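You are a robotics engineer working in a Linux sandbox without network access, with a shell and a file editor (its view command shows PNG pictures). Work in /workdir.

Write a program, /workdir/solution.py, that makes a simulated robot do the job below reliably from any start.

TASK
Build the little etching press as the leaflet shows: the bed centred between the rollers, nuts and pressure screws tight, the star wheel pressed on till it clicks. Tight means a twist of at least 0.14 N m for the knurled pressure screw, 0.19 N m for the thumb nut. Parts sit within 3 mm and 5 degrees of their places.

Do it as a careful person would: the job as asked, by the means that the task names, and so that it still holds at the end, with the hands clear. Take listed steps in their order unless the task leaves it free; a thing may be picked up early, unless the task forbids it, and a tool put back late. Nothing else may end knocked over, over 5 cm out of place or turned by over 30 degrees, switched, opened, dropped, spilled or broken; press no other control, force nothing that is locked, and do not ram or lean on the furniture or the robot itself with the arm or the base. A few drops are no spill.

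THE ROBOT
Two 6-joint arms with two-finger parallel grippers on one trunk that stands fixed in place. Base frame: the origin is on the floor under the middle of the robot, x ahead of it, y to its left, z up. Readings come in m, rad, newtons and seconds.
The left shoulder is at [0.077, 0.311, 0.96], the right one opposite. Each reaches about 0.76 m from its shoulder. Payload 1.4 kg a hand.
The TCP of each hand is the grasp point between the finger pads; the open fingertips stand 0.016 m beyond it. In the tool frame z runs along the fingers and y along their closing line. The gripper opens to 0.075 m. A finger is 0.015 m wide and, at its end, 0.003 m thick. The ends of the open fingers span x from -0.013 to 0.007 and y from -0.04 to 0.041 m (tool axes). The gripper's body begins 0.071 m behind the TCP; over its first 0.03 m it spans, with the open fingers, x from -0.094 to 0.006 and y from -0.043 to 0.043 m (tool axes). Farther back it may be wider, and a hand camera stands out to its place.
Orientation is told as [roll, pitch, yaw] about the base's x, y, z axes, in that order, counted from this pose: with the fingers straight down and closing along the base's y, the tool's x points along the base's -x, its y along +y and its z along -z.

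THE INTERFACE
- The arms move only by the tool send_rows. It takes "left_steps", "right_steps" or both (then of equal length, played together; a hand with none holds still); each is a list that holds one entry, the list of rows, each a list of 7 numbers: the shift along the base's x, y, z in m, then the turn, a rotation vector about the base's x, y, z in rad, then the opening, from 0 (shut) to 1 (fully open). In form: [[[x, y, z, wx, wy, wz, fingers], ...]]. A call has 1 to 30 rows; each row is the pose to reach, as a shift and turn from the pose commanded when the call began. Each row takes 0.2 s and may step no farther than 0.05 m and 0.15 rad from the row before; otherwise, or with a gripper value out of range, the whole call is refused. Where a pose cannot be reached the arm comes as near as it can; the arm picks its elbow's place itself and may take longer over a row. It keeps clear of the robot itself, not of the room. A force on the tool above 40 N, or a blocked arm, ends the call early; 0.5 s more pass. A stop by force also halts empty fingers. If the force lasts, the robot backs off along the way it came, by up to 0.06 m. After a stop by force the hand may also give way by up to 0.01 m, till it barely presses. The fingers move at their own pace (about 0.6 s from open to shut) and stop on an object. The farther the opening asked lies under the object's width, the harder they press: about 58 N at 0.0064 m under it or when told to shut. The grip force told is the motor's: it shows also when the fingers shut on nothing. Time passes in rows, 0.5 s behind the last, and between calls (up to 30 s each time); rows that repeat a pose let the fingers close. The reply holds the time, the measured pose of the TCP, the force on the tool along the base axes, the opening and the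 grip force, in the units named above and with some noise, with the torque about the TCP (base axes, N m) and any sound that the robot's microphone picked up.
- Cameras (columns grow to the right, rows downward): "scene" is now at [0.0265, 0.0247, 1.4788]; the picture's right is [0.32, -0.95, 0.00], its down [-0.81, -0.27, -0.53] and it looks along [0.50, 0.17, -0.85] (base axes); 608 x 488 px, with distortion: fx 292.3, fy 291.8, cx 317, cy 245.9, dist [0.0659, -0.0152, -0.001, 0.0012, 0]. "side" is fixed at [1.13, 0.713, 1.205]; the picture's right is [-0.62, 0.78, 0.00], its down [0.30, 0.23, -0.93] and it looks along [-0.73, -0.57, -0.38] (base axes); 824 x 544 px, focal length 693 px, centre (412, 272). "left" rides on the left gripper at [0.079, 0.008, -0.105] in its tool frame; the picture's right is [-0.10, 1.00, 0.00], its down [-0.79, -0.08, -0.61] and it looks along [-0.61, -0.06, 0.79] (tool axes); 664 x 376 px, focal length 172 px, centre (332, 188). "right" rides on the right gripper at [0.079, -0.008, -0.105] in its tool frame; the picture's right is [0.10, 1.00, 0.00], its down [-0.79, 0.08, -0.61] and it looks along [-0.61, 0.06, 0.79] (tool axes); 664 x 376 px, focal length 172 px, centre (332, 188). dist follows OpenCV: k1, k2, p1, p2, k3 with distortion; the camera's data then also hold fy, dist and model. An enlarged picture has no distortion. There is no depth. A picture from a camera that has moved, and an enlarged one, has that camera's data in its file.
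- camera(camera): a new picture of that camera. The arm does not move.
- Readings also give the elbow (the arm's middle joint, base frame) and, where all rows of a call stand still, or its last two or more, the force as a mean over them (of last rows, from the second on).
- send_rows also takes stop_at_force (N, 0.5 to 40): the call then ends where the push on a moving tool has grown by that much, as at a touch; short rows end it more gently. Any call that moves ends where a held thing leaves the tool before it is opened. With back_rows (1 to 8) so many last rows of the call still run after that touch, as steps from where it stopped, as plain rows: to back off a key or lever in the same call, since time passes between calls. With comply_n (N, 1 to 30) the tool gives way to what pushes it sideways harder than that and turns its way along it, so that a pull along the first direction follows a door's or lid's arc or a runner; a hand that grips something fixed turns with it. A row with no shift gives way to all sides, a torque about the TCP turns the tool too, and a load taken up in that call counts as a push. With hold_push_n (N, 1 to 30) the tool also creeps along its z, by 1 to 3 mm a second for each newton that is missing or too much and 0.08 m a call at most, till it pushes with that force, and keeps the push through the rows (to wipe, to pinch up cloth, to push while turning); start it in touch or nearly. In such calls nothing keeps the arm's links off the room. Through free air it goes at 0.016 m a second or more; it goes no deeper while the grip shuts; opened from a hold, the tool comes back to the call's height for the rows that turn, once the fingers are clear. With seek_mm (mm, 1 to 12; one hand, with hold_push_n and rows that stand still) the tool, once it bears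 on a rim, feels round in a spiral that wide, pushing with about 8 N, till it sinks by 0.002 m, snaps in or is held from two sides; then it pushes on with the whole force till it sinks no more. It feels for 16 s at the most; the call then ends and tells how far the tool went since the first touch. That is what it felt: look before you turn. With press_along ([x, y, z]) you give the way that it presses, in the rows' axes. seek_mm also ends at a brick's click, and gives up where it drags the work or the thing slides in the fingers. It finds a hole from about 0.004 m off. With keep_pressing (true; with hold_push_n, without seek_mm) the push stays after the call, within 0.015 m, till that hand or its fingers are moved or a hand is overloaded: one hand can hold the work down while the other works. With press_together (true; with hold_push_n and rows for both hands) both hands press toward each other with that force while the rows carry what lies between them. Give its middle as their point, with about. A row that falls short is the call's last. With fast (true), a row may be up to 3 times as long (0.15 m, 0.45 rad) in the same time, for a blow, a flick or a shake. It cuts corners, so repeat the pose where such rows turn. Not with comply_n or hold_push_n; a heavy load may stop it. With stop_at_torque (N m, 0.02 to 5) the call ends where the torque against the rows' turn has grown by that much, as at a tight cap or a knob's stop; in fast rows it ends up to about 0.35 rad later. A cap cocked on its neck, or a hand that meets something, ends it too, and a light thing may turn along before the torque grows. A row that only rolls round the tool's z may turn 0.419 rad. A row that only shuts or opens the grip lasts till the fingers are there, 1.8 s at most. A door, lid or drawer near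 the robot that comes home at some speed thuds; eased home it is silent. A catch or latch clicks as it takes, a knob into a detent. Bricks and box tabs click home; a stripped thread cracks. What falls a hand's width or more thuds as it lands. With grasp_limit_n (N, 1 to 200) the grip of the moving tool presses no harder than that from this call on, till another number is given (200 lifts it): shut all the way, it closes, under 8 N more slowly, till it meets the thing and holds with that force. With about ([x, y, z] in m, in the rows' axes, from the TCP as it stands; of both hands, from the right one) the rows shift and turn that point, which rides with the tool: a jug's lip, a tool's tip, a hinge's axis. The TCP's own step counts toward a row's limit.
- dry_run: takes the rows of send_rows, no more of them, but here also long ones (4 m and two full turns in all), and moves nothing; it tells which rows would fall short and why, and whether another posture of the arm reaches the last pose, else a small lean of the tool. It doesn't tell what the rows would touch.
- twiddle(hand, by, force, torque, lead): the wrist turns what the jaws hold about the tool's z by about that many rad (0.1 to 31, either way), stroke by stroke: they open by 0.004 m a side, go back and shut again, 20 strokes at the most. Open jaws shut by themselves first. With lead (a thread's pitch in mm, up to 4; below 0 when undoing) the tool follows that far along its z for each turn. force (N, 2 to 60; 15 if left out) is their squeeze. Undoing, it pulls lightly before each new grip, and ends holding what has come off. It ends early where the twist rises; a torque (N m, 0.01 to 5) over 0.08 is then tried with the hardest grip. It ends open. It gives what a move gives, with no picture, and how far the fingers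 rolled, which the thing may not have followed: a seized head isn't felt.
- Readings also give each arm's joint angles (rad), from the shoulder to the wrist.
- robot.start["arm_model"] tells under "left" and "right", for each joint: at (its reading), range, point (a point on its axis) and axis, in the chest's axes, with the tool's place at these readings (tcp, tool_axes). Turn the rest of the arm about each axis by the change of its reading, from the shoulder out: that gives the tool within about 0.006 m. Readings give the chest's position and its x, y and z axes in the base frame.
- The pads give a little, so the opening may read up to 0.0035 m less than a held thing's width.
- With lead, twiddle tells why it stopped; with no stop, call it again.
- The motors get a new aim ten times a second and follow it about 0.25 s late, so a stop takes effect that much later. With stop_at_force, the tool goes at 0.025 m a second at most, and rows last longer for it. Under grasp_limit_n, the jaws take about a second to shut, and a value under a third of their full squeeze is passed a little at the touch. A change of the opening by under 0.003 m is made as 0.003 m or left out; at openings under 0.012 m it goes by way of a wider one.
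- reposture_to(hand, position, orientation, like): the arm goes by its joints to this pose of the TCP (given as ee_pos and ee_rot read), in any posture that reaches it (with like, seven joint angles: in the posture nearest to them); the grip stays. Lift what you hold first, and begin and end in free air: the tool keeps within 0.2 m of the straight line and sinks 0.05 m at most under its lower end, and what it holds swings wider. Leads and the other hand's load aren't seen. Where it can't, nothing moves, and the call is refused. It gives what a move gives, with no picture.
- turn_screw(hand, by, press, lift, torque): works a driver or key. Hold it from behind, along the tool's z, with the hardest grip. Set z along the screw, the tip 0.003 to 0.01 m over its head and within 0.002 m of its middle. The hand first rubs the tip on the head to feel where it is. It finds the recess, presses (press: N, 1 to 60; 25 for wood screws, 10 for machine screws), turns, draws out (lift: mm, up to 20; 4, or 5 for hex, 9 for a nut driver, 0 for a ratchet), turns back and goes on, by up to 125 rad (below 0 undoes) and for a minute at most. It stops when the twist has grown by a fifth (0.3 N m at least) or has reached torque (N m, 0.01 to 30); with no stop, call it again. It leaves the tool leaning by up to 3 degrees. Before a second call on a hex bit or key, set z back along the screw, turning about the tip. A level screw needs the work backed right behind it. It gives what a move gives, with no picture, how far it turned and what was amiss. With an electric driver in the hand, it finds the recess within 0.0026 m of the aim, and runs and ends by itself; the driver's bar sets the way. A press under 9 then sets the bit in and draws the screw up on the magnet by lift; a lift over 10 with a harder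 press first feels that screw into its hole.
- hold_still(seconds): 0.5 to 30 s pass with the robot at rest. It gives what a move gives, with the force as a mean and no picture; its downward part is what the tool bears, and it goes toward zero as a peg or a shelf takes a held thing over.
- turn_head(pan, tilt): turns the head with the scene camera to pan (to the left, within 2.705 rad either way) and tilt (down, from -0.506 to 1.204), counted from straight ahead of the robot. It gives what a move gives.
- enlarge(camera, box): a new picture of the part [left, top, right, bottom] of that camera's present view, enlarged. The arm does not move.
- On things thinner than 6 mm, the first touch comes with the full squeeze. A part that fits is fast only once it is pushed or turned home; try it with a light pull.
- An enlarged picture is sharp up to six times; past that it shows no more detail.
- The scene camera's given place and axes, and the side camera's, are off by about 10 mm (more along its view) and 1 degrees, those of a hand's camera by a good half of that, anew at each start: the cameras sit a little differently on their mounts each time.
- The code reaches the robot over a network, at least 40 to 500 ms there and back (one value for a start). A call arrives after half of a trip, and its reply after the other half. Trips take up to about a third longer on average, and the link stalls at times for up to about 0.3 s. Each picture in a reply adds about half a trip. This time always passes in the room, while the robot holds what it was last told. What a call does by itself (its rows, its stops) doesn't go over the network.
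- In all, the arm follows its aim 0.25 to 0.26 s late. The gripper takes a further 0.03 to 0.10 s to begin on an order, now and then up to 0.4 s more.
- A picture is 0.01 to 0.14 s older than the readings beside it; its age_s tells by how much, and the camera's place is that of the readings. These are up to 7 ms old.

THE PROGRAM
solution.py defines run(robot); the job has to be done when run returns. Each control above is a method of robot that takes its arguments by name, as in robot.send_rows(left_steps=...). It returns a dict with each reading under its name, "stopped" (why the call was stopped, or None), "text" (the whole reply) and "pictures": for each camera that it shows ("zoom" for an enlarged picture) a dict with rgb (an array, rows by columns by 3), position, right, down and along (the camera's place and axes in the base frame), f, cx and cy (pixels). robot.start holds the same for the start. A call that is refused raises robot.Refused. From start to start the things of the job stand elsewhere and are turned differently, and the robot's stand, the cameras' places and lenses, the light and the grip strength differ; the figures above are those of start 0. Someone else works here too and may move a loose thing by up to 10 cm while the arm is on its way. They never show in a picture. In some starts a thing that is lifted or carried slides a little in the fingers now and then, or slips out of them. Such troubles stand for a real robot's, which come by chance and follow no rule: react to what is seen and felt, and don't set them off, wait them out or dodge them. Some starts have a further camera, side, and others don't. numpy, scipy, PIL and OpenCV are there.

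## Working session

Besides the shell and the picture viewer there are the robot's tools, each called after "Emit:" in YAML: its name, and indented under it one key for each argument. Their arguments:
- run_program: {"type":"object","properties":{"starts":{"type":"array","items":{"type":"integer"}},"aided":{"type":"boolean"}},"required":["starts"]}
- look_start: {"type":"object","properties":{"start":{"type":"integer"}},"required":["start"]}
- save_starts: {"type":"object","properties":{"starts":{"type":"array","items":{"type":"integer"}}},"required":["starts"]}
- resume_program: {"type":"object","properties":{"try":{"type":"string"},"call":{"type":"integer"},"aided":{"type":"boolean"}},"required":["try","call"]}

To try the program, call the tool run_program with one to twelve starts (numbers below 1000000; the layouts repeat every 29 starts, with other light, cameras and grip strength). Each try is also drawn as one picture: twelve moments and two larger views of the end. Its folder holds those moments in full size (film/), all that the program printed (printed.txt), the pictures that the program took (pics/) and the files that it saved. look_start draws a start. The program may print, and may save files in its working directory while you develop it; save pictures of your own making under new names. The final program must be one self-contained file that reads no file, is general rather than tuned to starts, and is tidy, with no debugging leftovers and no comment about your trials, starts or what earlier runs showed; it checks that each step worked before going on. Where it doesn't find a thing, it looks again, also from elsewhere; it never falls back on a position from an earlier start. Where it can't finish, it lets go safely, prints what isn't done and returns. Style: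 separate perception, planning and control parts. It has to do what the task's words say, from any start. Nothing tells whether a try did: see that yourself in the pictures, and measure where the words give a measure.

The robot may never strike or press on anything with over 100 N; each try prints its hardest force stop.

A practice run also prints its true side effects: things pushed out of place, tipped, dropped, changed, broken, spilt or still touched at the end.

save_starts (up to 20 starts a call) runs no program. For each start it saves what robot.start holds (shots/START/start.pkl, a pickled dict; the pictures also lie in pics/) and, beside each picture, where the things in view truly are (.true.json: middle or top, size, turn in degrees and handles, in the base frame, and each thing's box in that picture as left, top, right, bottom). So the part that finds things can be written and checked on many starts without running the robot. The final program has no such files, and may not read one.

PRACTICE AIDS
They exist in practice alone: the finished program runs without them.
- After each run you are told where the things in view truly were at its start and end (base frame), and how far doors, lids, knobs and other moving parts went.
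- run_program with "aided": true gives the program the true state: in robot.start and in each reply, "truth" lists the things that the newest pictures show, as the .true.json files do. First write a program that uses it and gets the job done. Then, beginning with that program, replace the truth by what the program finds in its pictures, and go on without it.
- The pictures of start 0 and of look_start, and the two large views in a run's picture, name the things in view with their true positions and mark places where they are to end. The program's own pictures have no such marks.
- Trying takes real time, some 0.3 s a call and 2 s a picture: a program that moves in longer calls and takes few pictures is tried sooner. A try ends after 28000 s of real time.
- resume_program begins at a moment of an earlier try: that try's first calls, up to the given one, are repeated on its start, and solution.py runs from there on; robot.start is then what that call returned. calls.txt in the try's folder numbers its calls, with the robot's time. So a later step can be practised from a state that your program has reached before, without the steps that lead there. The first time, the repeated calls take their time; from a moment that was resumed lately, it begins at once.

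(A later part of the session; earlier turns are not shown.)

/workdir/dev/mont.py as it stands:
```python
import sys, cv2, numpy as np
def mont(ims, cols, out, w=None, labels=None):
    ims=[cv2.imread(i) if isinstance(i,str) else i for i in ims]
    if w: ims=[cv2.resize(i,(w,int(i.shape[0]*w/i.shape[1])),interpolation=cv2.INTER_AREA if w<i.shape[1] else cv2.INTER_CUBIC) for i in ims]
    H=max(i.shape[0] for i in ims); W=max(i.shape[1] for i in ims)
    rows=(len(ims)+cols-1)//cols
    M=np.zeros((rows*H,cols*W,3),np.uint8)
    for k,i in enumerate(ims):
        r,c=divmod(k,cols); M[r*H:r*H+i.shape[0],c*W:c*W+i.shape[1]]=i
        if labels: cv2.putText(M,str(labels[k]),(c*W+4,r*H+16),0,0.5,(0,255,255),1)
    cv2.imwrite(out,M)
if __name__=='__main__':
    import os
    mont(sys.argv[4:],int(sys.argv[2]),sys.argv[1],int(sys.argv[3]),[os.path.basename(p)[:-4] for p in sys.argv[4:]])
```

```bash
cd /workdir; cat src/m_threads.py src/n_wheel.py src/o_job.py
```

```text
# ======================================================================================
# Control: nuts and screws. The wrist can't stand over them, so the whole hand swings about the thread.
# ======================================================================================
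class Thread:
    """pitch and catch (how far over its seat the thread takes hold) in mm; tight in N m."""

    def __init__(self, pitch, catch, tight):
        self.pitch, self.catch, self.tight = pitch / 1000, catch / 1000, tight


THREADS = {NUT: Thread(1.0, 6.5, 0.19), SCREW: Thread(1.25, 6.7, 0.14)}
QUICK_STEP, SLOW_STEP = 0.28, 0.13
GRIP_FRICTION = 0.86


def put_on_thread(worker, arm, seat, for_good=True):
    """Stands the held nut or screw on its thread and lets it go; for good, it first gets a part of a turn."""
    catch, turn = THREADS[seat.kind].catch, worker.bring(arm, seat)
    stand = worker.seen_stand(arm)
    for aside in worker.asides(arm):
        stand = worker.line_up(arm, seat, turn, stand, aside)
        truth(worker, arm, seat, 'above')
        point = arm.grip[:3, 3]
        goal = arm.dipped(arm.tool, point, worker.height(arm, seat, stand) - seat.entry + 0.004)
        for force in (0, 1.5, 3):
            if worker.height(arm, seat, stand) > max(catch + 0.0005, seat.entry - 0.003):
                arm.press(goal, point, -force * EZ)
                log('dip', force, rel(arm, seat, turn, stand), arm.force)
        if catch + 0.003 < worker.height(arm, seat, stand) < seat.entry - 0.002:
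            arm.press(moved(stand @ seat.at @ turn @ inverse(arm.grip), catch * EZ), point, -1.5 * EZ)
            log('down', rel(arm, seat, turn, stand), arm.force)
        stand = worker.sight(arm, seat, stand)
        log('seen', rel(arm, seat, turn, stand))
        truth(worker, arm, seat, 'pressed')
        if worker.height(arm, seat, stand) < (catch + seat.entry) / 2:
            break
        worker.draw_back(arm, seat, stand)
    else:
        raise Mishap(f"the {seat.kind.name} does not find its thread")
    at, yaw = pose(position=(arm.tool @ arm.grip)[:3, 3]), heading(arm.tool)
    stroke = Stroke(worker.bench, arm.chain, arm.held, at, 0, (inverse(pose(rot_z(yaw), at[:3, 3])) @ arm.tool)[None])
    if for_good and stroke.worth and stroke.end < yaw < stroke.begin + 0.2:
        postures = arm.chain.joints(stroke.tools(at, swing(yaw, stroke.end, SLOW_STEP)))
        arm.follow(postures, lead=np.array([arm.bend(q, point, -2 * EZ) for q in postures]), free=False)
        log('first turn', (yaw - stroke.end) / DEG, rel(arm, seat, turn, stand), arm.force)
    thing = worker.release(arm, 0.022 * EZ)
    thing.at, thing.fitted = moved(seat.at if for_good else stand @ seat.at, catch * EZ), for_good
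    truth(worker, arm, seat, 'released')
    return thing


class Turner:
    """Runs down and tightens a nut or a screw that is on its thread, with the hand that swings best there."""

    def __init__(self, worker, thing, seat):
        self.worker, self.thing, self.seat, self.thread = worker, thing, seat, THREADS[thing.kind]
        self.at = worker.bench.stand @ thing.at
        self.stroke = max((Stroke(worker.bench, chain, thing, self.at, self.height, thing.kind.grasps)
                           for chain in worker.chains.values()), key=lambda stroke: stroke.worth)
        if not self.stroke.worth:
            raise Mishap(f"no hand can turn the {thing.kind.name}")
        self.arm, self.opening = worker.arms[self.stroke.hand], thing.kind.width + TURN_SPARE + 0.002
        self.middle = (self.stroke.begin + self.stroke.end) / 2
        log('stroke', self.arm.hand, self.stroke.begin/DEG, self.stroke.end/DEG, math.acos(-self.stroke.grasp[2,2])/DEG)

    @property
    def height(self):
        return max(self.thing.at[2, 3] - self.seat.at[2, 3], 0)

    def look(self, stand=None):
        """Measures where the part is; given the stand's pose, also how far it is over its seat."""
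        kind, eyes = self.thing.kind, self.worker.eyes
        shot = eyes.shot_of(self.arm, kind, moved(self.at, -0.004 * EZ), 0.012)
        seen = eyes.closely(shot, kind.mesh, self.at, variances([0.0015, 0.0015, 0.003], [0.01, 0.01, 0.001]),
                            shot.screen(self.worker.bench, kind, self.at, [self.thing]), 0.008)
        if seen is None or not eyes.coloured(shot, kind, seen):
            return False
        self.at = pose(self.at[:3, :3], seen[:3, 3])
        if stand is not None:
            home = self.worker.local_stand(shot, self.seat, stand) @ self.seat.at
            self.thing.at = moved(self.seat.at, (self.at[2, 3] - home[2, 3]) * EZ)
            log('height', (apply(inverse(home), self.at[:3, 3]) * 1000).round(1))
        return True

    def inspect(self):
        """With the hand over the part, measures how far that still has to go."""
        arm = self.arm
        arm.set_fingers(self.opening)
        if apart(arm.tool, self.at)[0] < 0.06:
            arm.straight(moved(arm.tool, 0.022 * EZ), 0.012)
        self.worker.travel(arm, arm.chain.joints(moved(self.stroke.tools(self.at, self.middle), 0.022 * EZ)))
        stand = self.worker.seen_stand(arm)
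        self.at = stand @ self.thing.at
        if not self.look(stand):
            self.worker.bench.things.remove(self.thing)
            raise Mishap(f"the {self.thing.kind.name} is not on its thread")

    def turn(self, begin, end, step, clutch):
        """Swings the open hand back, grips so that it slips at the clutch's twist, and turns.

        Returns the twist felt at the end, or None if the fingers lost the part."""
        arm, width = self.arm, self.thing.kind.width
        now = self.middle + wrap(heading(arm.tool) - self.middle)
        back = arm.chain.joints(self.stroke.tools(self.at, swing(now, begin, step)))
        arm.follow([arm.q, arm.q, *back], self.opening, fast=True)
        log('  back', ((apply(arm.tool, PINCH) - apply(self.stroke.tools(self.at, begin), PINCH)) * 1000).round(1))
        arm.settle(self.stroke.tools(self.at, begin), PINCH, slackness((3, 3, 2.5), (4, 4, 15)), 2)
        forth = arm.chain.joints(self.stroke.tools(self.at, swing(begin, end, step)))
        ran = arm.follow([arm.q, arm.q, *forth], 0.0, free=False, fast=True,
                         grasp_limit_n=clutch / (GRIP_FRICTION * width / 2))
        log('  forth', ((apply(arm.tool, PINCH) - apply(self.stroke.tools(self.at, end), PINCH)) * 1000).round(1), 'F', arm.force, 'M', arm.moment, 'w %.4f' % arm.width, arm.reply[arm.hand + '_grasp_force'], 'h %.1f' % (self.height * 1000))
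        truth(self.worker, arm, self.seat, 'turn')
        return arm.moment[2] if ran and arm.width > width - 0.004 else None

    def run_down(self, count):
        """Makes quick strokes until the part resists; returns the twist that is felt in a free one."""
        stroke, idle = self.stroke, []
        for _ in range(count):
            step = QUICK_STEP if self.height < self.thread.catch - 0.7 * self.thread.pitch else SLOW_STEP
            twist = self.turn(stroke.begin, stroke.end, step, self.thread.tight + 0.08)
            if twist is None:
                return None
            if twist > np.median(idle or [0.08]) + 0.11:
                break
            idle.append(twist)
            drop = min(self.height, 0.9 * self.thread.pitch * (stroke.begin - stroke.end) / (2 * math.pi))
            self.at, self.thing.at = moved(self.at, -drop * EZ), moved(self.thing.at, -drop * EZ)
        return idle

    def tighten(self, idle):
        """Slow strokes with a rising grip; tells whether the twist got safely over the tight one."""
        half = min(0.4, (self.stroke.begin - self.stroke.end) / 2)
        wanted, clutch = self.thread.tight + max(0.11, idle + 0.04), self.thread.tight + 0.17
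        for _ in range(4):
            twist = self.turn(self.middle + half, self.middle - half, SLOW_STEP, clutch)
            if twist is None or twist < idle + 0.08:
                return False
            if twist > wanted:
                return True
            clutch += 0.05
        return False

    def work(self):
        tight, idle = False, []
        per_stroke = self.thread.pitch * (self.stroke.begin - self.stroke.end) / (2 * math.pi)
        for _ in range(10):
            self.inspect()
            if tight and self.height < 0.0022:
                self.thing.at = self.seat.at
                return
            self.arm.straight(self.stroke.tools(self.at, self.middle), 0.01)
            self.look()
            count = int(min(self.height + 0.002, 0.008) / per_stroke) + 1
            twists = self.run_down(count)
            idle += twists or []
            tight = twists is not None and len(twists) < count and self.tighten(np.median(idle or [0.08]))
        raise Mishap(f"the {self.thing.kind.name} does not get tight")
# ======================================================================================
# Control: the star wheel. One hand pushes it on while the other holds the stand from the far side.
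# ======================================================================================
WHEEL_PUSHES = (6, 12, 18, 24, 29, 34, 38, 42)
STAND_FRICTION = 9


def clicks(arm):
    return "click" in arm.heard or "snap" in arm.heard


def lean_on_stand(worker, arm):
    """Brings the shut fingers to the stand's side; returns the tool's pose there, or None if that can't be."""
    tool, out = brace(worker.bench, arm.chain), worker.bench.stand[:3, 1]
    if tool is not None:
        worker.move(arm, arm.chain.joints(moved(tool, 0.035 * out)), 0.002)
        arm.straight(moved(tool, 0.008 * out), 0.01)
        arm.settle(moved(tool, 0.008 * out), FINGERTIP, slackness((2, 3, 2), (5, 5, 5)), 2)
        arm.press(moved(tool, -0.002 * out), FINGERTIP, -2 * out, 5)
        log('brace', (apply(inverse(worker.bench.stand), apply(arm.tool, FINGERTIP)) * 1000).round(1), arm.force, tool[:3, 2])
    return tool


def enter_wheel(worker, arm, seat, turn):
    """Slips the held wheel over the end of the shaft; returns the stand's pose as seen from there."""
    stand = worker.seen_stand(arm)
    for aside in worker.asides(arm):
        out = stand[:3, :3] @ seat.out
        stand = worker.line_up(arm, seat, turn, stand, aside - out * (aside @ out))
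        truth(worker, arm, seat, 'before')
        goal = moved(arm.tool, (seat.entry - 0.007 - worker.height(arm, seat, stand)) * out)
        for force in (0, 3):
            arm.press(goal, arm.grip[:3, 3], -force * out, 4)
            log('enter', force, rel(arm, seat, turn, stand), arm.force)
        stand = worker.sight(arm, seat, stand)
        log('seen', rel(arm, seat, turn, stand))
        truth(worker, arm, seat, 'entered')
        if worker.height(arm, seat, stand) < seat.entry - 0.004:
            return stand
        worker.draw_back(arm, seat, stand)
    raise Mishap("the star wheel does not find the shaft")


def press_wheel_on(worker, arm, seat):
    """Pushes the held wheel onto the shaft, harder and harder until it clicks."""
    other = next(a for a in worker.arms.values() if a is not arm)
    turn = worker.bring(arm, seat)
    brace_tool = lean_on_stand(worker, other)
    stand = enter_wheel(worker, arm, seat, turn)
    out, point = stand[:3, :3] @ seat.out, arm.grip[:3, 3]
    home = stand @ seat.at @ turn @ inverse(arm.grip)
    clicked = clicks(arm)
    for force in WHEEL_PUSHES:
        if brace_tool is not None and force > STAND_FRICTION:
            other.press(brace_tool, FINGERTIP, (force - STAND_FRICTION) * out)
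            log('brace', (apply(inverse(stand), apply(other.tool, FINGERTIP)) * 1000).round(1), other.force)
        ran = arm.press(home, point, -force * out, 4, hold=2)
        log('push', force, rel(arm, seat, turn, stand), arm.force, arm.heard)
        truth(worker, arm, seat, 'push')
        clicked = clicked or clicks(arm) or clicks(other)
        if clicked or not ran:
            break
    arm.press(home, point, -STAND_FRICTION * out)
    if brace_tool is not None:
        other.press(brace_tool, FINGERTIP, np.zeros(3))
    arm.press(home, point, np.zeros(3))
    if brace_tool is not None:
        other.straight(moved(brace_tool, -0.035 * out), 0.012)
    thing = worker.release(arm, 0.035 * out)
    thing.at, thing.fitted = seat.at, True
    truth(worker, arm, seat, 'released')
    return clicked
# ======================================================================================
# The job: the leaflet, step by step
# ======================================================================================
TRIES_A_STEP = 8


class Builder:
    """Fills the leaflet's seats in their order, and looks again after whatever goes amiss."""

    def __init__(self, robot):
        self.worker = Worker(robot)
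        self.bench = self.worker.bench
        self.seated, self.done = {}, []

    def holder(self):
        return next((arm for arm in self.worker.arms.values() if arm.held), None)

    def put_aside(self, arm):
        spot = aside_spot(self.bench, arm.chain, arm.held, inverse(arm.grip), arm.width)
        if spot is None:
            raise Mishap(f"there is no room to put the {arm.held.kind.name} down")
        self.worker.set_down(arm, spot)

    def fetch(self, seats):
        """Takes a part for one of the seats in hand, moving it first if need be; returns the arm and the seat."""
        worker, bench, kind = self.worker, self.bench, seats[0].kind
        arm = self.holder()
        if arm:
            eases = [seating_ease(bench, arm.chain, seat, kind.alike @ inverse(arm.grip)).max() for seat in seats]
            if arm.held.kind is kind and max(eases) > FEASIBLE:
                return arm, seats[int(np.argmax(eases))]
            self.put_aside(arm)
        if kind in bench.lacking():
            worker.search()
        if not bench.loose(kind):
            raise Mishap(f"no {kind.name} is in sight")
        for _ in range(3):
            plans = (direct_transfer, relay_transfer if kind is SCREW else staging_transfer)
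            transfer = next(filter(None, (plan(bench, worker.chains, seats) for plan in plans)), None)
            if transfer is None:
                break
            log('TRANSFER', kind.name, transfer.hand, transfer.worth, 'makeshift' * transfer.makeshift, None if transfer.spot is None else transfer.spot[:2, 3], 'tilt', math.acos(-transfer.grasp[2, 2]) / DEG)
            arm = worker.take(transfer)
            if transfer.seat in seats:
                return arm, transfer.seat
            if transfer.seat:
                put_on_thread(worker, arm, transfer.seat, for_good=False)
            else:
                worker.set_down(arm, transfer.spot)
        raise Mishap(f"no hand can bring a {kind.name} to its place")

    def advance(self, seats):
        """Fills one of the seats, or finishes the one that was begun."""
        worker, kind = self.worker, seats[0].kind
        seat = next((s for s in seats if self.seated.get(s) in self.bench.things and self.seated[s].fitted), None)
        if seat is None:
            arm, seat = self.fetch(seats)
            self.seated[seat] = arm.held
            if kind in THREADS:
                put_on_thread(worker, arm, seat)
            elif kind is WHEEL:
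                press_wheel_on(worker, arm, seat)
            else:
                worker.set_in(arm, seat)
        if kind in THREADS:
            Turner(worker, self.seated[seat], seat).work()
        self.done.append(seat)
        log('DONE', kind.name, seat.at[:2, 3] * 1000)

    def persist(self, action):
        """Does something, and again after a new look at the bench if it goes amiss."""
        for tried in range(TRIES_A_STEP):
            try:
                if tried:
                    self.worker.recover()
                return action()
            except Mishap as mishap:
                log('MISHAP', mishap)
                log(snapshot(self, 'mishap'))
                print(f"trouble: {mishap}")
        raise Mishap("too many tries")

    def open_seats(self, seats):
        return [seat for seat in seats if seat not in self.done]

    def build(self):
        if not self.bench.things:
            self.worker.prepare()
            log(compare(self.bench))
        for seats in LEAFLET:
            while self.open_seats(seats):
                log(snapshot(self, str(len(self.done))))
                self.persist(lambda: self.advance(self.open_seats(seats)))

    def withdraw(self):
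        """Leaves the hands empty and clear of the work."""
        if self.holder():
            self.put_aside(self.holder())
        for arm in self.worker.arms.values():
            self.worker.park(arm)


def run(robot):
    builder = Builder(robot)
    for action in (builder.build, builder.withdraw):
        try:
            action()
        except Mishap as mishap:
            print(f"stopped: {mishap}")
    left = [seat.kind.name for seats in LEAFLET for seat in builder.open_seats(seats)]
    print("not done: " + ", ".join(left) if left else "the press is built")
```

```bash
cd /workdir; ls; ls dev; cat dev/lg.sh; cat dev/core.py | head -20; cat dev/off.py; ls runs | tail -8
```

```text
dev
pics
runs
shots
solution.py
src
start0
__pycache__
core.py
f1.py
f2.py
h1.py
h2.py
h3.py
harness.py
kin0.py
kin_data.pkl
layouts.py
lg.sh
lib0.py
m1.py
m10.py
m11.py
m12.py
m2.py
m3.py
m4.py
m5.py
m6.py
m7.py
m8.py
m9.py
mont.py
n1.py
n2.py
n3.py
n4.py
n5.py
off.py
ov.py
ovm.py
p1.py
p2.py
p3.py
p4.py
p5.py
pfit.py
plot.py
q1.py
q2.py
resume.txt
shapes_p.py
show.py
v
vis.py
#!/bin/bash
# lg.sh RUN START regex : compact log lines
d=$(ls -d /workdir/runs/$(printf %03d $1)_start$2* | head -1)
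sed 's/^\[ *\([0-9]*\) *\([0-9]*\)[.0-9]* *[0-9]*\]/\1 \2s/' $d/log.txt | grep -E "${3:-.}" | cut -c1-${4:-170}
import glob as _g
for _f in ['_head']+sorted(__import__('os').path.basename(f)[:-3] for f in _g.glob('/workdir/src/[a-z]_*.py')):
    exec(compile(open(f'/workdir/src/{_f}.py').read(),f'/workdir/src/{_f}.py','exec'))
def draw(view,mesh,placed,screen=None,im=None,col=(0,255,255),scale=1):
    if im is None: im=cv2.resize(view.rgb[...,::-1],None,fx=scale,fy=scale,interpolation=cv2.INTER_CUBIC)
    scale=im.shape[1]/view.size[0]
    o=Outline(view,mesh,placed,screen,1500)
    for u,v in (o.pixels+.5)*scale-.5: cv2.circle(im,(int(u*16),int(v*16)),8,col,-1,cv2.LINE_AA,4)
    return im
from harness import *;import glob
from PIL import Image
from mont import mont
class R: calls=0;t=0
ROBOT[0]=R()
def load(f):
    j=json.load(open(f));j['rgb']=np.array(Image.open(f[:-5]+'.png').convert('RGB'));return j
def run_dir(r,s): return f'/workdir/runs/{r:03d}_start{s}'
def pic_of(r,s,call):
    d=run_dir(r,s);n=[int(l.split()[0]) for l in open(d+'/calls.txt') if l.split() and l.split()[0].isdigit() and ('enlarge' in l)]
    fs=sorted((f for f in glob.glob(d+'/pics/*_zoom.json') if not f.endswith('true.json')),key=lambda f:int(os.path.basename(f).split('_')[0]))
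    assert len(n)==len(fs),(len(n),len(fs))
    return load(fs[n.index(call)])
def state(r,s,name): os.chdir('/tmp');return restore(run_dir(r,s)+f'/state_{name}.pkl')
def show(items,cols=2,w=700):
    fs=[]
    for k,im in enumerate(items): fs.append(f'/tmp/s{k}.jpg');cv2.imwrite(fs[-1],im)
    mont(fs,cols,'/workdir/dev/v/a.png',w,list(range(len(fs))))
028_start17
029_start17
030_start0
030_start1
030_start13
030_start17
030_start3
030_start8
```

```bash
cd /workdir/dev; ./lg.sh 030 1 'DONE|MISHAP|TRANSFER|STOP|stroke' 150
```

```text
441 586s TRUTH stroke [([0.533, -0.073, 0.915], 125.0, 0)] F [-4.0, -2.1, 0.4] M [-0.04, 0.09, 0.04] w 0.025 15.700
449 598s TRUTH stroke [([0.533, -0.073, 0.915], 46.0, 0)] F [-1.8, -2.3, 0.6] M [-0.13, 0.06, 0.05] w 0.025 13.200
497 667s TRUTH stroke [([0.533, -0.073, 0.915], -3.0, 0)] F [2.5, 1.4, -0.8] M [-0.12, 0.06, 0.03] w 0.025 14.100
499 669s TRUTH stroke [([0.533, -0.073, 0.915], -27.0, 0)] F [-1.8, -2.3, 1.0] M [-0.08, 0.01, 0.07] w 0.025 14.200
505 676s TRUTH stroke [([0.533, -0.073, 0.915], -59.0, 0)] F [3.4, 2.1, -0.4] M [-0.09, 0.07, 0.06] w 0.025 14.500
507 678s TRUTH stroke [([0.533, -0.073, 0.915], -84.0, 0)] F [-1.0, -2.0, -0.3] M [-0.13, -0.01, 0.08] w 0.025 13.500
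513 686s TRUTH stroke [([0.533, -0.073, 0.914], -116.0, 0)] F [3.2, 1.6, -1.1] M [-0.13, -0.07, 0.03] w 0.025 14.000
515 688s TRUTH stroke [([0.533, -0.073, 0.914], -140.0, 0)] F [-1.1, -1.3, 0.6] M [-0.14, -0.02, 0.05] w 0.025 13.800
```

```bash
cd /workdir/dev; sed -i 's|printf %03d \$1)_start\$2\*|printf %03d $((10#$1)))_start$2|' lg.sh; ./lg.sh 30 1 'DONE|MISHAP|TRANSFER|STOP|stroke' 150
```

```text
66 64s TRANSFER long drive roller left 0.410  None tilt 29.754
101 125s DONE long drive roller [0.0, 0.0]
101 125s TRANSFER bed left 1.080  None tilt 15.000
137 173s DONE bed [0.0, 0.0]
137 173s TRANSFER short pressure roller left 1.068  None tilt 37.698
171 222s DONE short pressure roller [0.0, 0.0]
171 222s TRANSFER bearing block left 0.680  None tilt 15.000
198 257s DONE bearing block [0.0, 59.0]
198 257s TRANSFER bearing block right 0.570  None tilt 50.000
225 295s DONE bearing block [0.0, -59.0]
225 295s TRANSFER bridge left 1.022  None tilt 40.000
258 339s DONE bridge [0.0, 59.0]
258 339s TRANSFER bridge left 0.966  None tilt 45.000
290 380s DONE bridge [0.0, -59.0]
290 380s TRANSFER thumb nut left 0.980  None tilt 50.000
321 420s stroke left 40.595 -79.405 55.000
499 760s DONE thumb nut [44.0, 59.0]
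499 760s TRANSFER thumb nut right 0.949  None tilt 50.000
513 784s MISHAP the stand is not where it was
546 822s stroke right 80.870 -19.130 60.000
698 1100s DONE thumb nut [44.0, -59.0]
698 1100s TRANSFER thumb nut right 1.043  None tilt 35.000
731 1141s stroke right 100.974 -29.026 55.000
806 1296s DONE thumb nut [-44.0, -59.0]
806 1296s TRANSFER thumb nut right 0.882  None tilt 50.000
837 1334s stroke left 57.046 -102.954 55.000
1119 1922s MISHAP the thumb nut does not get tight
1127 1931s stroke left 82.046 -127.954 10.000
1150 1972s DONE thumb nut [-44.0, 59.0]
1150 1972s TRANSFER pressure screw right 0.885  None tilt 60.000
1199 2033s stroke left 48.967 -91.033 55.000
1267 2192s STOP stopped in row 13 (left hand): the held thing left the tool; the commanded pose is now the measured one
1332 2302s STOP stopped in row 13 (left hand): the held thing left the tool; the commanded pose is now the measured one
1344 2321s STOP stopped in row 13 (left hand): the held thing left the tool; the commanded pose is now the measured one
1358 2344s MISHAP the pressure screw does not get tight
1365 2353s stroke left 48.967 -91.033 55.000
1373 2370s STOP stopped in row 13 (left hand): the held thing left the tool; the commanded pose is now the measured one
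1384 2389s STOP stopped in row 13 (left hand): the held thing left the tool; the commanded pose is now the measured one
1394 2407s STOP stopped in row 13 (left hand): the held thing left the tool; the commanded pose is now the measured one
1406 2427s STOP stopped in row 13 (left hand): the held thing left the tool; the commanded pose is now the measured one
1430 2469s STOP stopped in row 13 (left hand): the held thing left the tool; the commanded pose is now the measured one
1443 2493s STOP stopped in row 13 (left hand): the held thing left the tool; the commanded pose is now the measured one
1453 2510s STOP stopped in row 13 (left hand): the held thing left the tool; the commanded pose is now the measured one
1473 2544s STOP stopped in row 13 (left hand): the held thing left the tool; the commanded pose is now the measured one
1474 2544s MISHAP the pressure screw does not get tight
1481 2553s stroke left 48.967 -91.033 55.000
1490 2571s STOP stopped in row 13 (left hand): the held thing left the tool; the commanded pose is now the measured one
1500 2589s STOP stopped in row 13 (left hand): the held thing left the tool; the commanded pose is now the measured one
1534 2646s STOP stopped in row 13 (left hand): the held thing left the tool; the commanded pose is now the measured one
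1555 2688s STOP stopped in row 13 (left hand): the held thing left the tool; the commanded pose is now the measured one
1578 2729s STOP stopped in row 13 (left hand): the held thing left the tool; the commanded pose is now the measured one
1598 2762s STOP stopped in row 13 (left hand): the held thing left the tool; the commanded pose is now the measured one
1599 2762s MISHAP the pressure screw does not get tight
1606 2771s stroke left 48.967 -91.033 55.000
1627 2812s STOP stopped in row 13 (left hand): the held thing left the tool; the commanded pose is now the measured one
1643 2843s STOP stopped in row 13 (left hand): the held thing left the tool; the commanded pose is now the measured one
1653 2860s STOP stopped in row 13 (left hand): the held thing left the tool; the commanded pose is now the measured one
1663 2878s STOP stopped in row 13 (left hand): the held thing left the tool; the commanded pose is now the measured one
1686 2920s STOP stopped in row 13 (left hand): the held thing left the tool; the commanded pose is now the measured one
1696 2938s STOP stopped in row 13 (left hand): the held thing left the tool; the commanded pose is now the measured one
1721 2982s STOP stopped in row 13 (left hand): the held thing left the tool; the commanded pose is now the measured one
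1722 2982s MISHAP the pressure screw does not get tight
1729 2991s stroke left 48.967 -91.033 55.000
1737 3007s STOP stopped in row 13 (left hand): the held thing left the tool; the commanded pose is now the measured one
1793 3103s STOP stopped in row 13 (left hand): the held thing left the tool; the commanded pose is now the measured one
1842 3191s STOP stopped in row 13 (left hand): the held thing left the tool; the commanded pose is now the measured one
1843 3191s MISHAP the pressure screw does not get tight
1850 3200s stroke left 48.967 -91.033 55.000
1882 3263s STOP stopped in row 13 (left hand): the held thing left the tool; the commanded pose is now the measured one
1892 3280s STOP stopped in row 13 (left hand): the held thing left the tool; the commanded pose is now the measured one
1941 3368s STOP stopped in row 13 (left hand): the held thing left the tool; the commanded pose is now the measured one
1951 3387s STOP stopped in row 13 (left hand): the held thing left the tool; the commanded pose is now the measured one
1961 3404s STOP stopped in row 13 (left hand): the held thing left the tool; the commanded pose is now the measured one
1974 3429s STOP stopped in row 13 (left hand): the held thing left the tool; the commanded pose is now the measured one
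1975 3429s MISHAP the pressure screw does not get tight
1982 3438s stroke left 48.967 -91.033 55.000
1990 3455s STOP stopped in row 13 (left hand): the held thing left the tool; the commanded pose is now the measured one
2051 3557s DONE pressure screw [0.0, 59.0]
2051 3557s TRANSFER pressure screw right 0.991  None tilt 45.000
2091 3609s stroke right 88.254 -21.746 55.000
2183 3786s DONE pressure screw [0.0, -59.0]
2183 3786s TRANSFER star wheel right 1.106  None tilt 30.000
2359 3996s MISHAP the star wheel does not find the shaft
2370 4015s MISHAP the stand is not in sight
2376 4018s MISHAP the stand is not in sight
2381 4018s MISHAP the stand is not in sight
2386 4018s MISHAP the stand is not in sight
2391 4018s MISHAP the stand is not in sight
2396 4018s MISHAP the stand is not in sight
2401 4018s MISHAP the stand is not in sight
```

```bash
cd /workdir/dev; ./lg.sh 30 1 . 210 | awk '$1>=321 && $1<=440' | grep -v colour | head -90
```

```text
321 420s TRUTH released [([0.57, 0.118, 0.915], -123.0, 0)] F [0.0, 0.4, -1.0] M [-0.03, -0.05, -0.01] w 0.0329 0.100
321 420s stroke left 40.595 -79.405 55.000
325 426s track 133 left 0.81 n275 f289 innov [-0.4, -1.5, -0.7, 0.5, -2.2, -3.1] resid [-0.4, -1.4, -0.7, 0.4, -1.9, -2.9]
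326 426s close 134 left thumb nut 0.78 n259 f778 [0.3, -0.0, -0.6, 6.1, 2.4, -0.0]
326 426s close 135 left stand 0.88 n44 f778 [-0.1, 0.0, 0.0, -0.0, 0.0, 0.0]
326 426s height [0.3, -0.1, 5.9]
328 429s close 136 left thumb nut 0.73 n291 f895 [-0.6, -0.2, -0.4, 9.1, 24.8, -0.0]
329 432s   back [0.3, -0.9, -1.2]
330 437s   forth [0.9, 1.7, -2.3] F [-3.9, 0.0, 0.2] M [-0.02, -0.17, 0.04] w 0.0244 21.300 h 5.9
331 437s TRUTH turn [([0.57, 0.118, 0.915], 118.0, 0)] F [-3.9, 0.0, 0.2] M [-0.02, -0.17, 0.04] w 0.0244 21.300
332 440s   back [-2.4, 0.0, 0.2]
333 443s   forth [1.1, 2.4, 0.5] F [-2.8, 0.1, -0.6] M [0.0, -0.06, 0.02] w 0.0241 22.400 h 5.6
334 443s TRUTH turn [([0.57, 0.118, 0.915], -2.0, 0)] F [-2.8, 0.1, -0.6] M [0.0, -0.06, 0.02] w 0.0241 22.400
335 447s   back [-0.3, -0.6, -0.5]
336 450s   forth [1.1, 2.0, -0.9] F [-4.4, 1.0, -0.5] M [0.01, -0.14, 0.02] w 0.0243 23.000 h 5.3
337 450s TRUTH turn [([0.57, 0.118, 0.914], -122.0, 0)] F [-4.4, 1.0, -0.5] M [0.01, -0.14, 0.02] w 0.0243 23.000
338 453s   back [0.9, -0.7, 1.2]
339 456s   forth [1.5, 1.3, 0.1] F [-3.1, 0.1, -0.2] M [0.02, -0.11, 0.05] w 0.0241 21.600 h 5.0
340 456s TRUTH turn [([0.57, 0.118, 0.914], 119.0, 0)] F [-3.1, 0.1, -0.2] M [0.02, -0.11, 0.05] w 0.0241 21.600
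341 459s   back [-1.1, -0.2, -1.1]
342 462s   forth [0.7, 2.6, -1.8] F [-4.3, 0.4, 0.1] M [-0.02, -0.18, 0.05] w 0.0243 23.100 h 4.7
343 462s TRUTH turn [([0.569, 0.118, 0.914], -1.0, 0)] F [-4.3, 0.4, 0.1] M [-0.02, -0.18, 0.05] w 0.0243 23.100
344 465s   back [-1.1, 0.7, -0.7]
345 469s   forth [0.7, 2.3, -2.3] F [-2.2, 0.6, 0.2] M [0.02, -0.06, 0.04] w 0.0246 23.300 h 4.4
346 469s TRUTH turn [([0.569, 0.118, 0.913], -112.0, 0)] F [-2.2, 0.6, 0.2] M [0.02, -0.06, 0.04] w 0.0246 23.300
347 472s   back [0.2, -1.1, 0.7]
348 475s   forth [0.4, 3.1, -0.5] F [-4.6, 0.4, -1.1] M [0.07, -0.14, 0.01] w 0.0246 20.800 h 4.1
349 475s TRUTH turn [([0.569, 0.118, 0.913], 131.0, 0)] F [-4.6, 0.4, -1.1] M [0.07, -0.14, 0.01] w 0.0246 20.800
350 478s   back [-0.2, -0.8, -0.5]
351 481s   forth [0.5, 3.2, -1.4] F [-4.3, -1.0, 0.0] M [0.1, -0.17, 0.02] w 0.0243 20.000 h 3.8
352 481s TRUTH turn [([0.569, 0.118, 0.913], 24.0, 0)] F [-4.3, -1.0, 0.0] M [0.1, -0.17, 0.02] w 0.0243 20.000
353 485s   back [0.8, 0.9, 1.4]
354 488s   forth [1.1, 0.8, -0.2] F [-4.0, 0.6, 0.0] M [-0.05, -0.21, 0.06] w 0.0241 22.800 h 3.5
355 488s TRUTH turn [([0.569, 0.118, 0.912], -90.0, 0)] F [-4.0, 0.6, 0.0] M [-0.05, -0.21, 0.06] w 0.0241 22.800
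356 491s   back [1.7, -0.2, 0.3]
357 494s   forth [0.4, 2.0, -2.1] F [-2.8, -0.9, 0.3] M [0.02, -0.09, 0.01] w 0.0244 23.500 h 3.2
358 494s TRUTH turn [([0.569, 0.119, 0.912], 150.0, 0)] F [-2.8, -0.9, 0.3] M [0.02, -0.09, 0.01] w 0.0244 23.500
359 498s   back [-0.9, 0.1, -2.2]
360 501s   forth [-0.0, 3.5, -2.9] F [-3.8, 0.1, -0.8] M [-0.02, -0.13, 0.01] w 0.0243 22.400 h 2.9
361 501s TRUTH turn [([0.569, 0.119, 0.912], 28.0, 0)] F [-3.8, 0.1, -0.8] M [-0.02, -0.13, 0.01] w 0.0243 22.400
362 504s   back [0.4, 0.2, -0.6]
363 507s   forth [-0.1, 3.1, -2.0] F [-4.3, 0.2, -0.4] M [0.03, -0.14, 0.04] w 0.0243 22.900 h 2.6
364 507s TRUTH turn [([0.569, 0.119, 0.911], -88.0, 0)] F [-4.3, 0.2, -0.4] M [0.03, -0.14, 0.04] w 0.0243 22.900
365 510s   back [0.8, -0.9, 2.0]
366 513s   forth [-0.3, 2.9, 0.5] F [-3.6, 0.6, 0.6] M [0.08, 0.03, 0.02] w 0.0244 22.800 h 2.3
367 513s TRUTH turn [([0.569, 0.119, 0.911], 153.0, 0)] F [-3.6, 0.6, 0.6] M [0.08, 0.03, 0.02] w 0.0244 22.800
368 516s   back [-0.6, -0.4, 1.7]
369 519s   forth [-0.3, 3.5, 0.0] F [-5.2, 0.8, -0.4] M [0.07, -0.24, 0.04] w 0.0244 21.800 h 2.0
370 519s TRUTH turn [([0.569, 0.119, 0.911], 35.0, 0)] F [-5.2, 0.8, -0.4] M [0.07, -0.24, 0.04] w 0.0244 21.800
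371 523s   back [0.3, 1.7, -0.6]
372 526s   forth [0.1, 2.3, -2.2] F [-1.6, 0.6, -0.7] M [0.0, 0.07, -0.02] w 0.0241 23.200 h 1.7
373 526s TRUTH turn [([0.569, 0.119, 0.91], -64.0, 0)] F [-1.6, 0.6, -0.7] M [0.0, 0.07, -0.02] w 0.0241 23.200
374 530s   back [-0.5, -0.3, -0.8]
375 533s   forth [-0.2, 3.8, -1.7] F [-4.8, 0.7, 0.3] M [0.04, -0.19, 0.05] w 0.0243 23.400 h 1.4
376 533s TRUTH turn [([0.569, 0.119, 0.91], 176.0, 0)] F [-4.8, 0.7, 0.3] M [0.04, -0.19, 0.05] w 0.0243 23.400
377 536s   back [-0.3, -0.6, 0.2]
378 539s   forth [-0.1, 3.3, -1.5] F [-3.5, 1.4, 0.6] M [0.0, -0.15, 0.03] w 0.0243 21.300 h 1.1
379 539s TRUTH turn [([0.569, 0.119, 0.91], 59.0, 0)] F [-3.5, 1.4, 0.6] M [0.0, -0.15, 0.03] w 0.0243 21.300
380 542s   back [0.2, 0.6, -1.3]
381 545s   forth [0.7, 0.2, -1.9] F [-3.4, -1.6, -0.1] M [-0.01, -0.1, 0.33] w 0.0248 24.900 h 0.8
382 545s TRUTH turn [([0.569, 0.119, 0.909], -50.0, 0)] F [-3.4, -1.6, -0.1] M [-0.01, -0.1, 0.33] w 0.0248 24.900
383 549s   back [0.3, 0.8, 0.1]
384 552s   forth [0.8, 3.1, -0.2] F [-2.6, 1.1, 0.4] M [0.01, -0.05, 0.17] w 0.0244 29.100 h 0.8
385 552s TRUTH turn [([0.569, 0.119, 0.909], -66.0, 0)] F [-2.6, 1.1, 0.4] M [0.01, -0.05, 0.17] w 0.0244 29.100
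386 555s   back [0.4, -0.5, 0.8]
387 558s   forth [1.8, 2.8, 0.5] F [-1.5, 1.4, -1.4] M [-0.06, 0.07, 0.19] w 0.0244 35.300 h 0.8
388 558s TRUTH turn [([0.569, 0.119, 0.909], -67.0, 0)] F [-1.5, 1.4, -1.4] M [-0.06, 0.07, 0.19] w 0.0244 35.300
389 561s   back [0.2, 1.7, -0.3]
390 563s   forth [1.9, 2.4, -0.1] F [-2.0, -0.2, -0.3] M [-0.04, 0.04, 0.17] w 0.0244 37.200 h 0.8
391 563s TRUTH turn [([0.569, 0.119, 0.909], -68.0, 0)] F [-2.0, -0.2, -0.3] M [-0.04, 0.04, 0.17] w 0.0244 37.200
392 566s   back [-0.3, -0.1, -1.0]
393 569s   forth [1.2, 3.1, -1.0] F [-2.7, 0.5, -0.2] M [0.03, -0.03, 0.29] w 0.0244 42.700 h 0.8
394 569s TRUTH turn [([0.569, 0.119, 0.909], -70.0, 0)] F [-2.7, 0.5, -0.2] M [0.03, -0.03, 0.29] w 0.0244 42.700
398 574s track 137 left 0.75 n297 f288 innov [-0.8, 0.0, -0.8, 0.7, -0.9, 1.6] resid [-0.7, -0.0, -0.7, 0.5, -0.7, 1.2]
399 574s close 138 left thumb nut 0.77 n258 f792 [0.2, -0.1, -0.6, 4.6, 3.7, -0.0]
399 574s close 139 left stand 0.85 n40 f792 [0.0, 0.0, 0.0, -0.2, 0.1, 0.0]
399 574s height [0.2, -0.1, 0.2]
401 577s close 140 left thumb nut 0.78 n288 f893 [-0.9, 2.6, -0.2, 9.8, 20.8, 0.0]
402 579s   back [-1.5, -1.0, -0.6]
403 583s   forth [-2.4, 7.6, -0.1] F [-2.7, 2.7, 1.0] M [0.04, 0.05, 0.0] w 0.0241 23.200 h 0.2
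404 583s TRUTH turn [([0.569, 0.119, 0.909], -71.0, 0)] F [-2.7, 2.7, 1.0] M [0.04, 0.05, 0.0] w 0.0241 23.200
405 586s   back [0.2, 0.3, 0.7]
406 589s   forth [-0.6, 2.7, 1.5] F [-5.3, 1.3, 0.6] M [0.02, -0.03, 0.08] w 0.0244 20.100 h 0.0
407 589s TRUTH turn [([0.569, 0.119, 0.909], -71.0, 0)] F [-5.3, 1.3, 0.6] M [0.02, -0.03, 0.08] w 0.0244 20.100
408 592s   back [-1.0, 0.3, 0.5]
409 595s   forth [-0.6, 2.7, -0.0] F [-3.8, 0.5, -0.3] M [0.02, -0.08, 0.07] w 0.0248 19.400 h 0.0
410 595s TRUTH turn [([0.569, 0.119, 0.909], -71.0, 0)] F [-3.8, 0.5, -0.3] M [0.02, -0.08, 0.07] w 0.0248 19.400
411 598s   back [-1.1, -1.3, -0.1]
412 601s   forth [-1.3, 3.7, 0.9] F [-4.3, 1.5, 1.6] M [0.08, -0.13, 0.1] w 0.0244 21.100 h 0.0
413 601s TRUTH turn [([0.569, 0.119, 0.909], -71.0, 0)] F [-4.3, 1.5, 1.6] M [0.08, -0.13, 0.1] w 0.0244 21.100
```

```bash
cd /workdir/dev; ./lg.sh 30 1 . 190 | awk '$1>=1199 && $1<=1345' | grep -vE 'colour|track|close|  back' | sed 's/TRUTH turn \[(/   T/; s/)\] F .*//' | paste -sd' ' | sed 's/ \([0-9]* [0-9]*s\)   forth/\n\1 forth/g; s/ [0-9]* [0-9]*s    T/ T/g' | cut -c1-230
```

```text
1199 2033s TRUTH released [([0.524, 0.119, 0.921], -60.0, 0 1199 2033s stroke left 48.967 -91.033 55.000 1204 2044s height [-0.2, 0.2, 7.2]
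1208 2056s forth [2.2, 3.1, -5.9] F [-2.5, -0.4, 0.6] M [0.04, -0.1, 0.03] w 0.0288 14.900 h 7.2 T[0.524, 0.119, 0.921], 164.0, 0
1211 2066s forth [2.3, 3.6, -5.3] F [-2.9, -0.7, 0.8] M [0.0, -0.05, 0.04] w 0.0282 15.800 h 6.7 T[0.524, 0.119, 0.92], 29.0, 0
1214 2077s forth [2.3, 1.5, -4.9] F [-2.2, -1.1, 0.2] M [0.01, -0.11, 0.02] w 0.0288 14.400 h 6.3 T[0.524, 0.119, 0.92], -106.0, 0
1217 2087s forth [2.2, 1.8, -4.0] F [-3.5, -0.6, 1.0] M [0.02, -0.04, 0.05] w 0.0282 15.700 h 5.9 T[0.524, 0.119, 0.919], 119.0, 0
1220 2094s forth [2.2, 4.7, -5.9] F [-3.5, 0.3, 0.5] M [0.05, -0.14, 0.02] w 0.0283 12.500 h 5.4 T[0.524, 0.119, 0.919], 0.0, 0
1224 2102s forth [2.4, 3.8, -2.5] F [-3.8, -0.7, 0.0] M [0.0, -0.12, 0.02] w 0.0282 12.100 h 5.0 T[0.524, 0.119, 0.919], -121.0, 0
1227 2108s forth [2.4, 4.2, -4.9] F [-3.4, -0.4, 0.3] M [0.08, -0.2, 0.03] w 0.0286 16.400 h 4.5 T[0.524, 0.119, 0.918], 127.0, 0
1230 2115s forth [2.4, 3.1, -4.1] F [-3.3, -0.2, -0.5] M [-0.03, -0.15, 0.08] w 0.0283 13.300 h 4.1 T[0.524, 0.119, 0.918], 4.0, 0
1233 2122s forth [2.4, 4.4, -3.8] F [-4.4, 0.2, -0.3] M [0.0, -0.18, 0.01] w 0.0285 15.100 h 3.7 T[0.524, 0.119, 0.917], -113.0, 0
1236 2128s forth [2.1, 3.3, -5.4] F [-3.2, 0.3, 0.3] M [-0.03, -0.01, 0.02] w 0.0285 14.100 h 3.2 T[0.524, 0.119, 0.917], 124.0, 0
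1239 2135s forth [2.2, 3.6, -3.5] F [-3.4, 0.4, -0.4] M [-0.02, -0.15, 0.02] w 0.0286 16.000 h 2.8 T[0.524, 0.119, 0.916], 8.0, 0
1242 2142s forth [2.4, 4.7, -6.0] F [-3.4, 0.2, -0.2] M [-0.01, -0.12, -0.02] w 0.0283 13.500 h 2.4 T[0.524, 0.119, 0.916], -117.0, 0
1245 2148s forth [2.3, 2.0, -6.0] F [-3.9, -1.1, 0.2] M [0.04, -0.13, 0.03] w 0.0283 14.000 h 1.9 T[0.524, 0.119, 0.916], 120.0, 0
1248 2155s forth [2.3, 2.2, -4.9] F [-2.8, -0.1, -0.2] M [0.01, -0.04, 0.04] w 0.0283 12.600 h 1.5 T[0.524, 0.119, 0.915], -1.0, 0
1251 2162s forth [2.3, 3.3, -4.6] F [-3.2, 0.4, 0.7] M [0.03, -0.15, 0.03] w 0.0283 12.600 h 1.0 T[0.524, 0.119, 0.915], -121.0, 0
1254 2168s forth [2.2, 4.0, -3.9] F [-3.4, -0.6, 0.3] M [-0.03, -0.11, 0.05] w 0.0283 13.500 h 0.6 T[0.524, 0.119, 0.914], 120.0, 0
1257 2175s forth [2.3, 3.3, -4.3] F [-4.4, -0.6, 0.1] M [0.01, -0.17, 0.07] w 0.0283 11.900 h 0.2 T[0.524, 0.119, 0.914], 0.0, 0 1263 2182s height [-1.8, 0.8, 0.2] 1267 2192s STOP stopped in row 13 (left hand): the held thing left
1267 2192s forth [0.3, 23.4, -9.5] F [0.0, 0.7, -0.2] M [0.01, 0.0, 0.03] w 0.0000 10.100 h 0.2 T[0.524, 0.119, 0.914], -60.0, 0 1273 2200s height [-0.6, 0.3, -0.1]
1279 2212s forth [1.0, 14.1, -1.7] F [-1.5, 3.6, -0.4] M [0.0, -0.02, -0.02] w 0.0244 5.500 h 0.0 T[0.524, 0.119, 0.914], -60.0, 0 1285 2219s height [-1.2, 0.7, 0.0]
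1289 2228s forth [1.7, 19.1, -1.7] F [-2.3, 5.7, 0.2] M [0.0, -0.04, -0.04] w 0.0211 8.200 h 0.0 T[0.524, 0.119, 0.914], -60.0, 0 1295 2236s height [-3.3, 1.3, 0.1]
1299 2245s forth [0.4, 18.2, -1.6] F [-4.0, 2.8, -0.6] M [-0.18, -0.01, 0.01] w 0.0181 0.000 h 0.1 T[0.524, 0.119, 0.914], -60.0, 0 1305 2252s height [-1.1, 0.6, -0.1]
1309 2261s forth [1.7, 19.1, -3.1] F [-3.4, 4.5, 0.2] M [0.0, 0.01, 0.02] w 0.0210 6.700 h 0.0 T[0.524, 0.119, 0.914], -60.0, 0 1315 2268s height [-1.0, 0.4, -0.2]
1319 2277s forth [0.6, 17.1, -3.4] F [-4.1, 4.3, -1.3] M [0.03, -0.02, -0.01] w 0.0208 7.000 h 0.0 T[0.524, 0.119, 0.914], -60.0, 0 1325 2284s height [-1.2, 0.7, -0.0]
1329 2293s forth [1.7, 10.1, -1.4] F [-4.2, 2.2, 0.7] M [0.02, -0.05, 0.1] w 0.0281 16.300 h 0.0 T[0.524, 0.119, 0.914], -60.0, 0 1332 2302s STOP stopped in row 13 (left hand): the held thing left the tool; the commanded pose is n
1332 2302s forth [4.2, 24.7, -5.8] F [0.0, 0.3, 0.3] M [-0.02, 0.0, 0.03] w 0.0000 45.700 h 0.0 T[0.524, 0.119, 0.914], -60.0, 0 1338 2309s height [-2.7, 1.1, -0.0] 1344 2321s STOP stopped in row 13 (left hand): the held thing lef
1344 2321s forth [0.5, 23.7, -9.5] F [0.3, -0.7, -1.0] M [0.02, 0.01, -0.01] w 0.0000 19.400 h 0.0 T[0.524, 0.119, 0.914], -60.0, 0
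```

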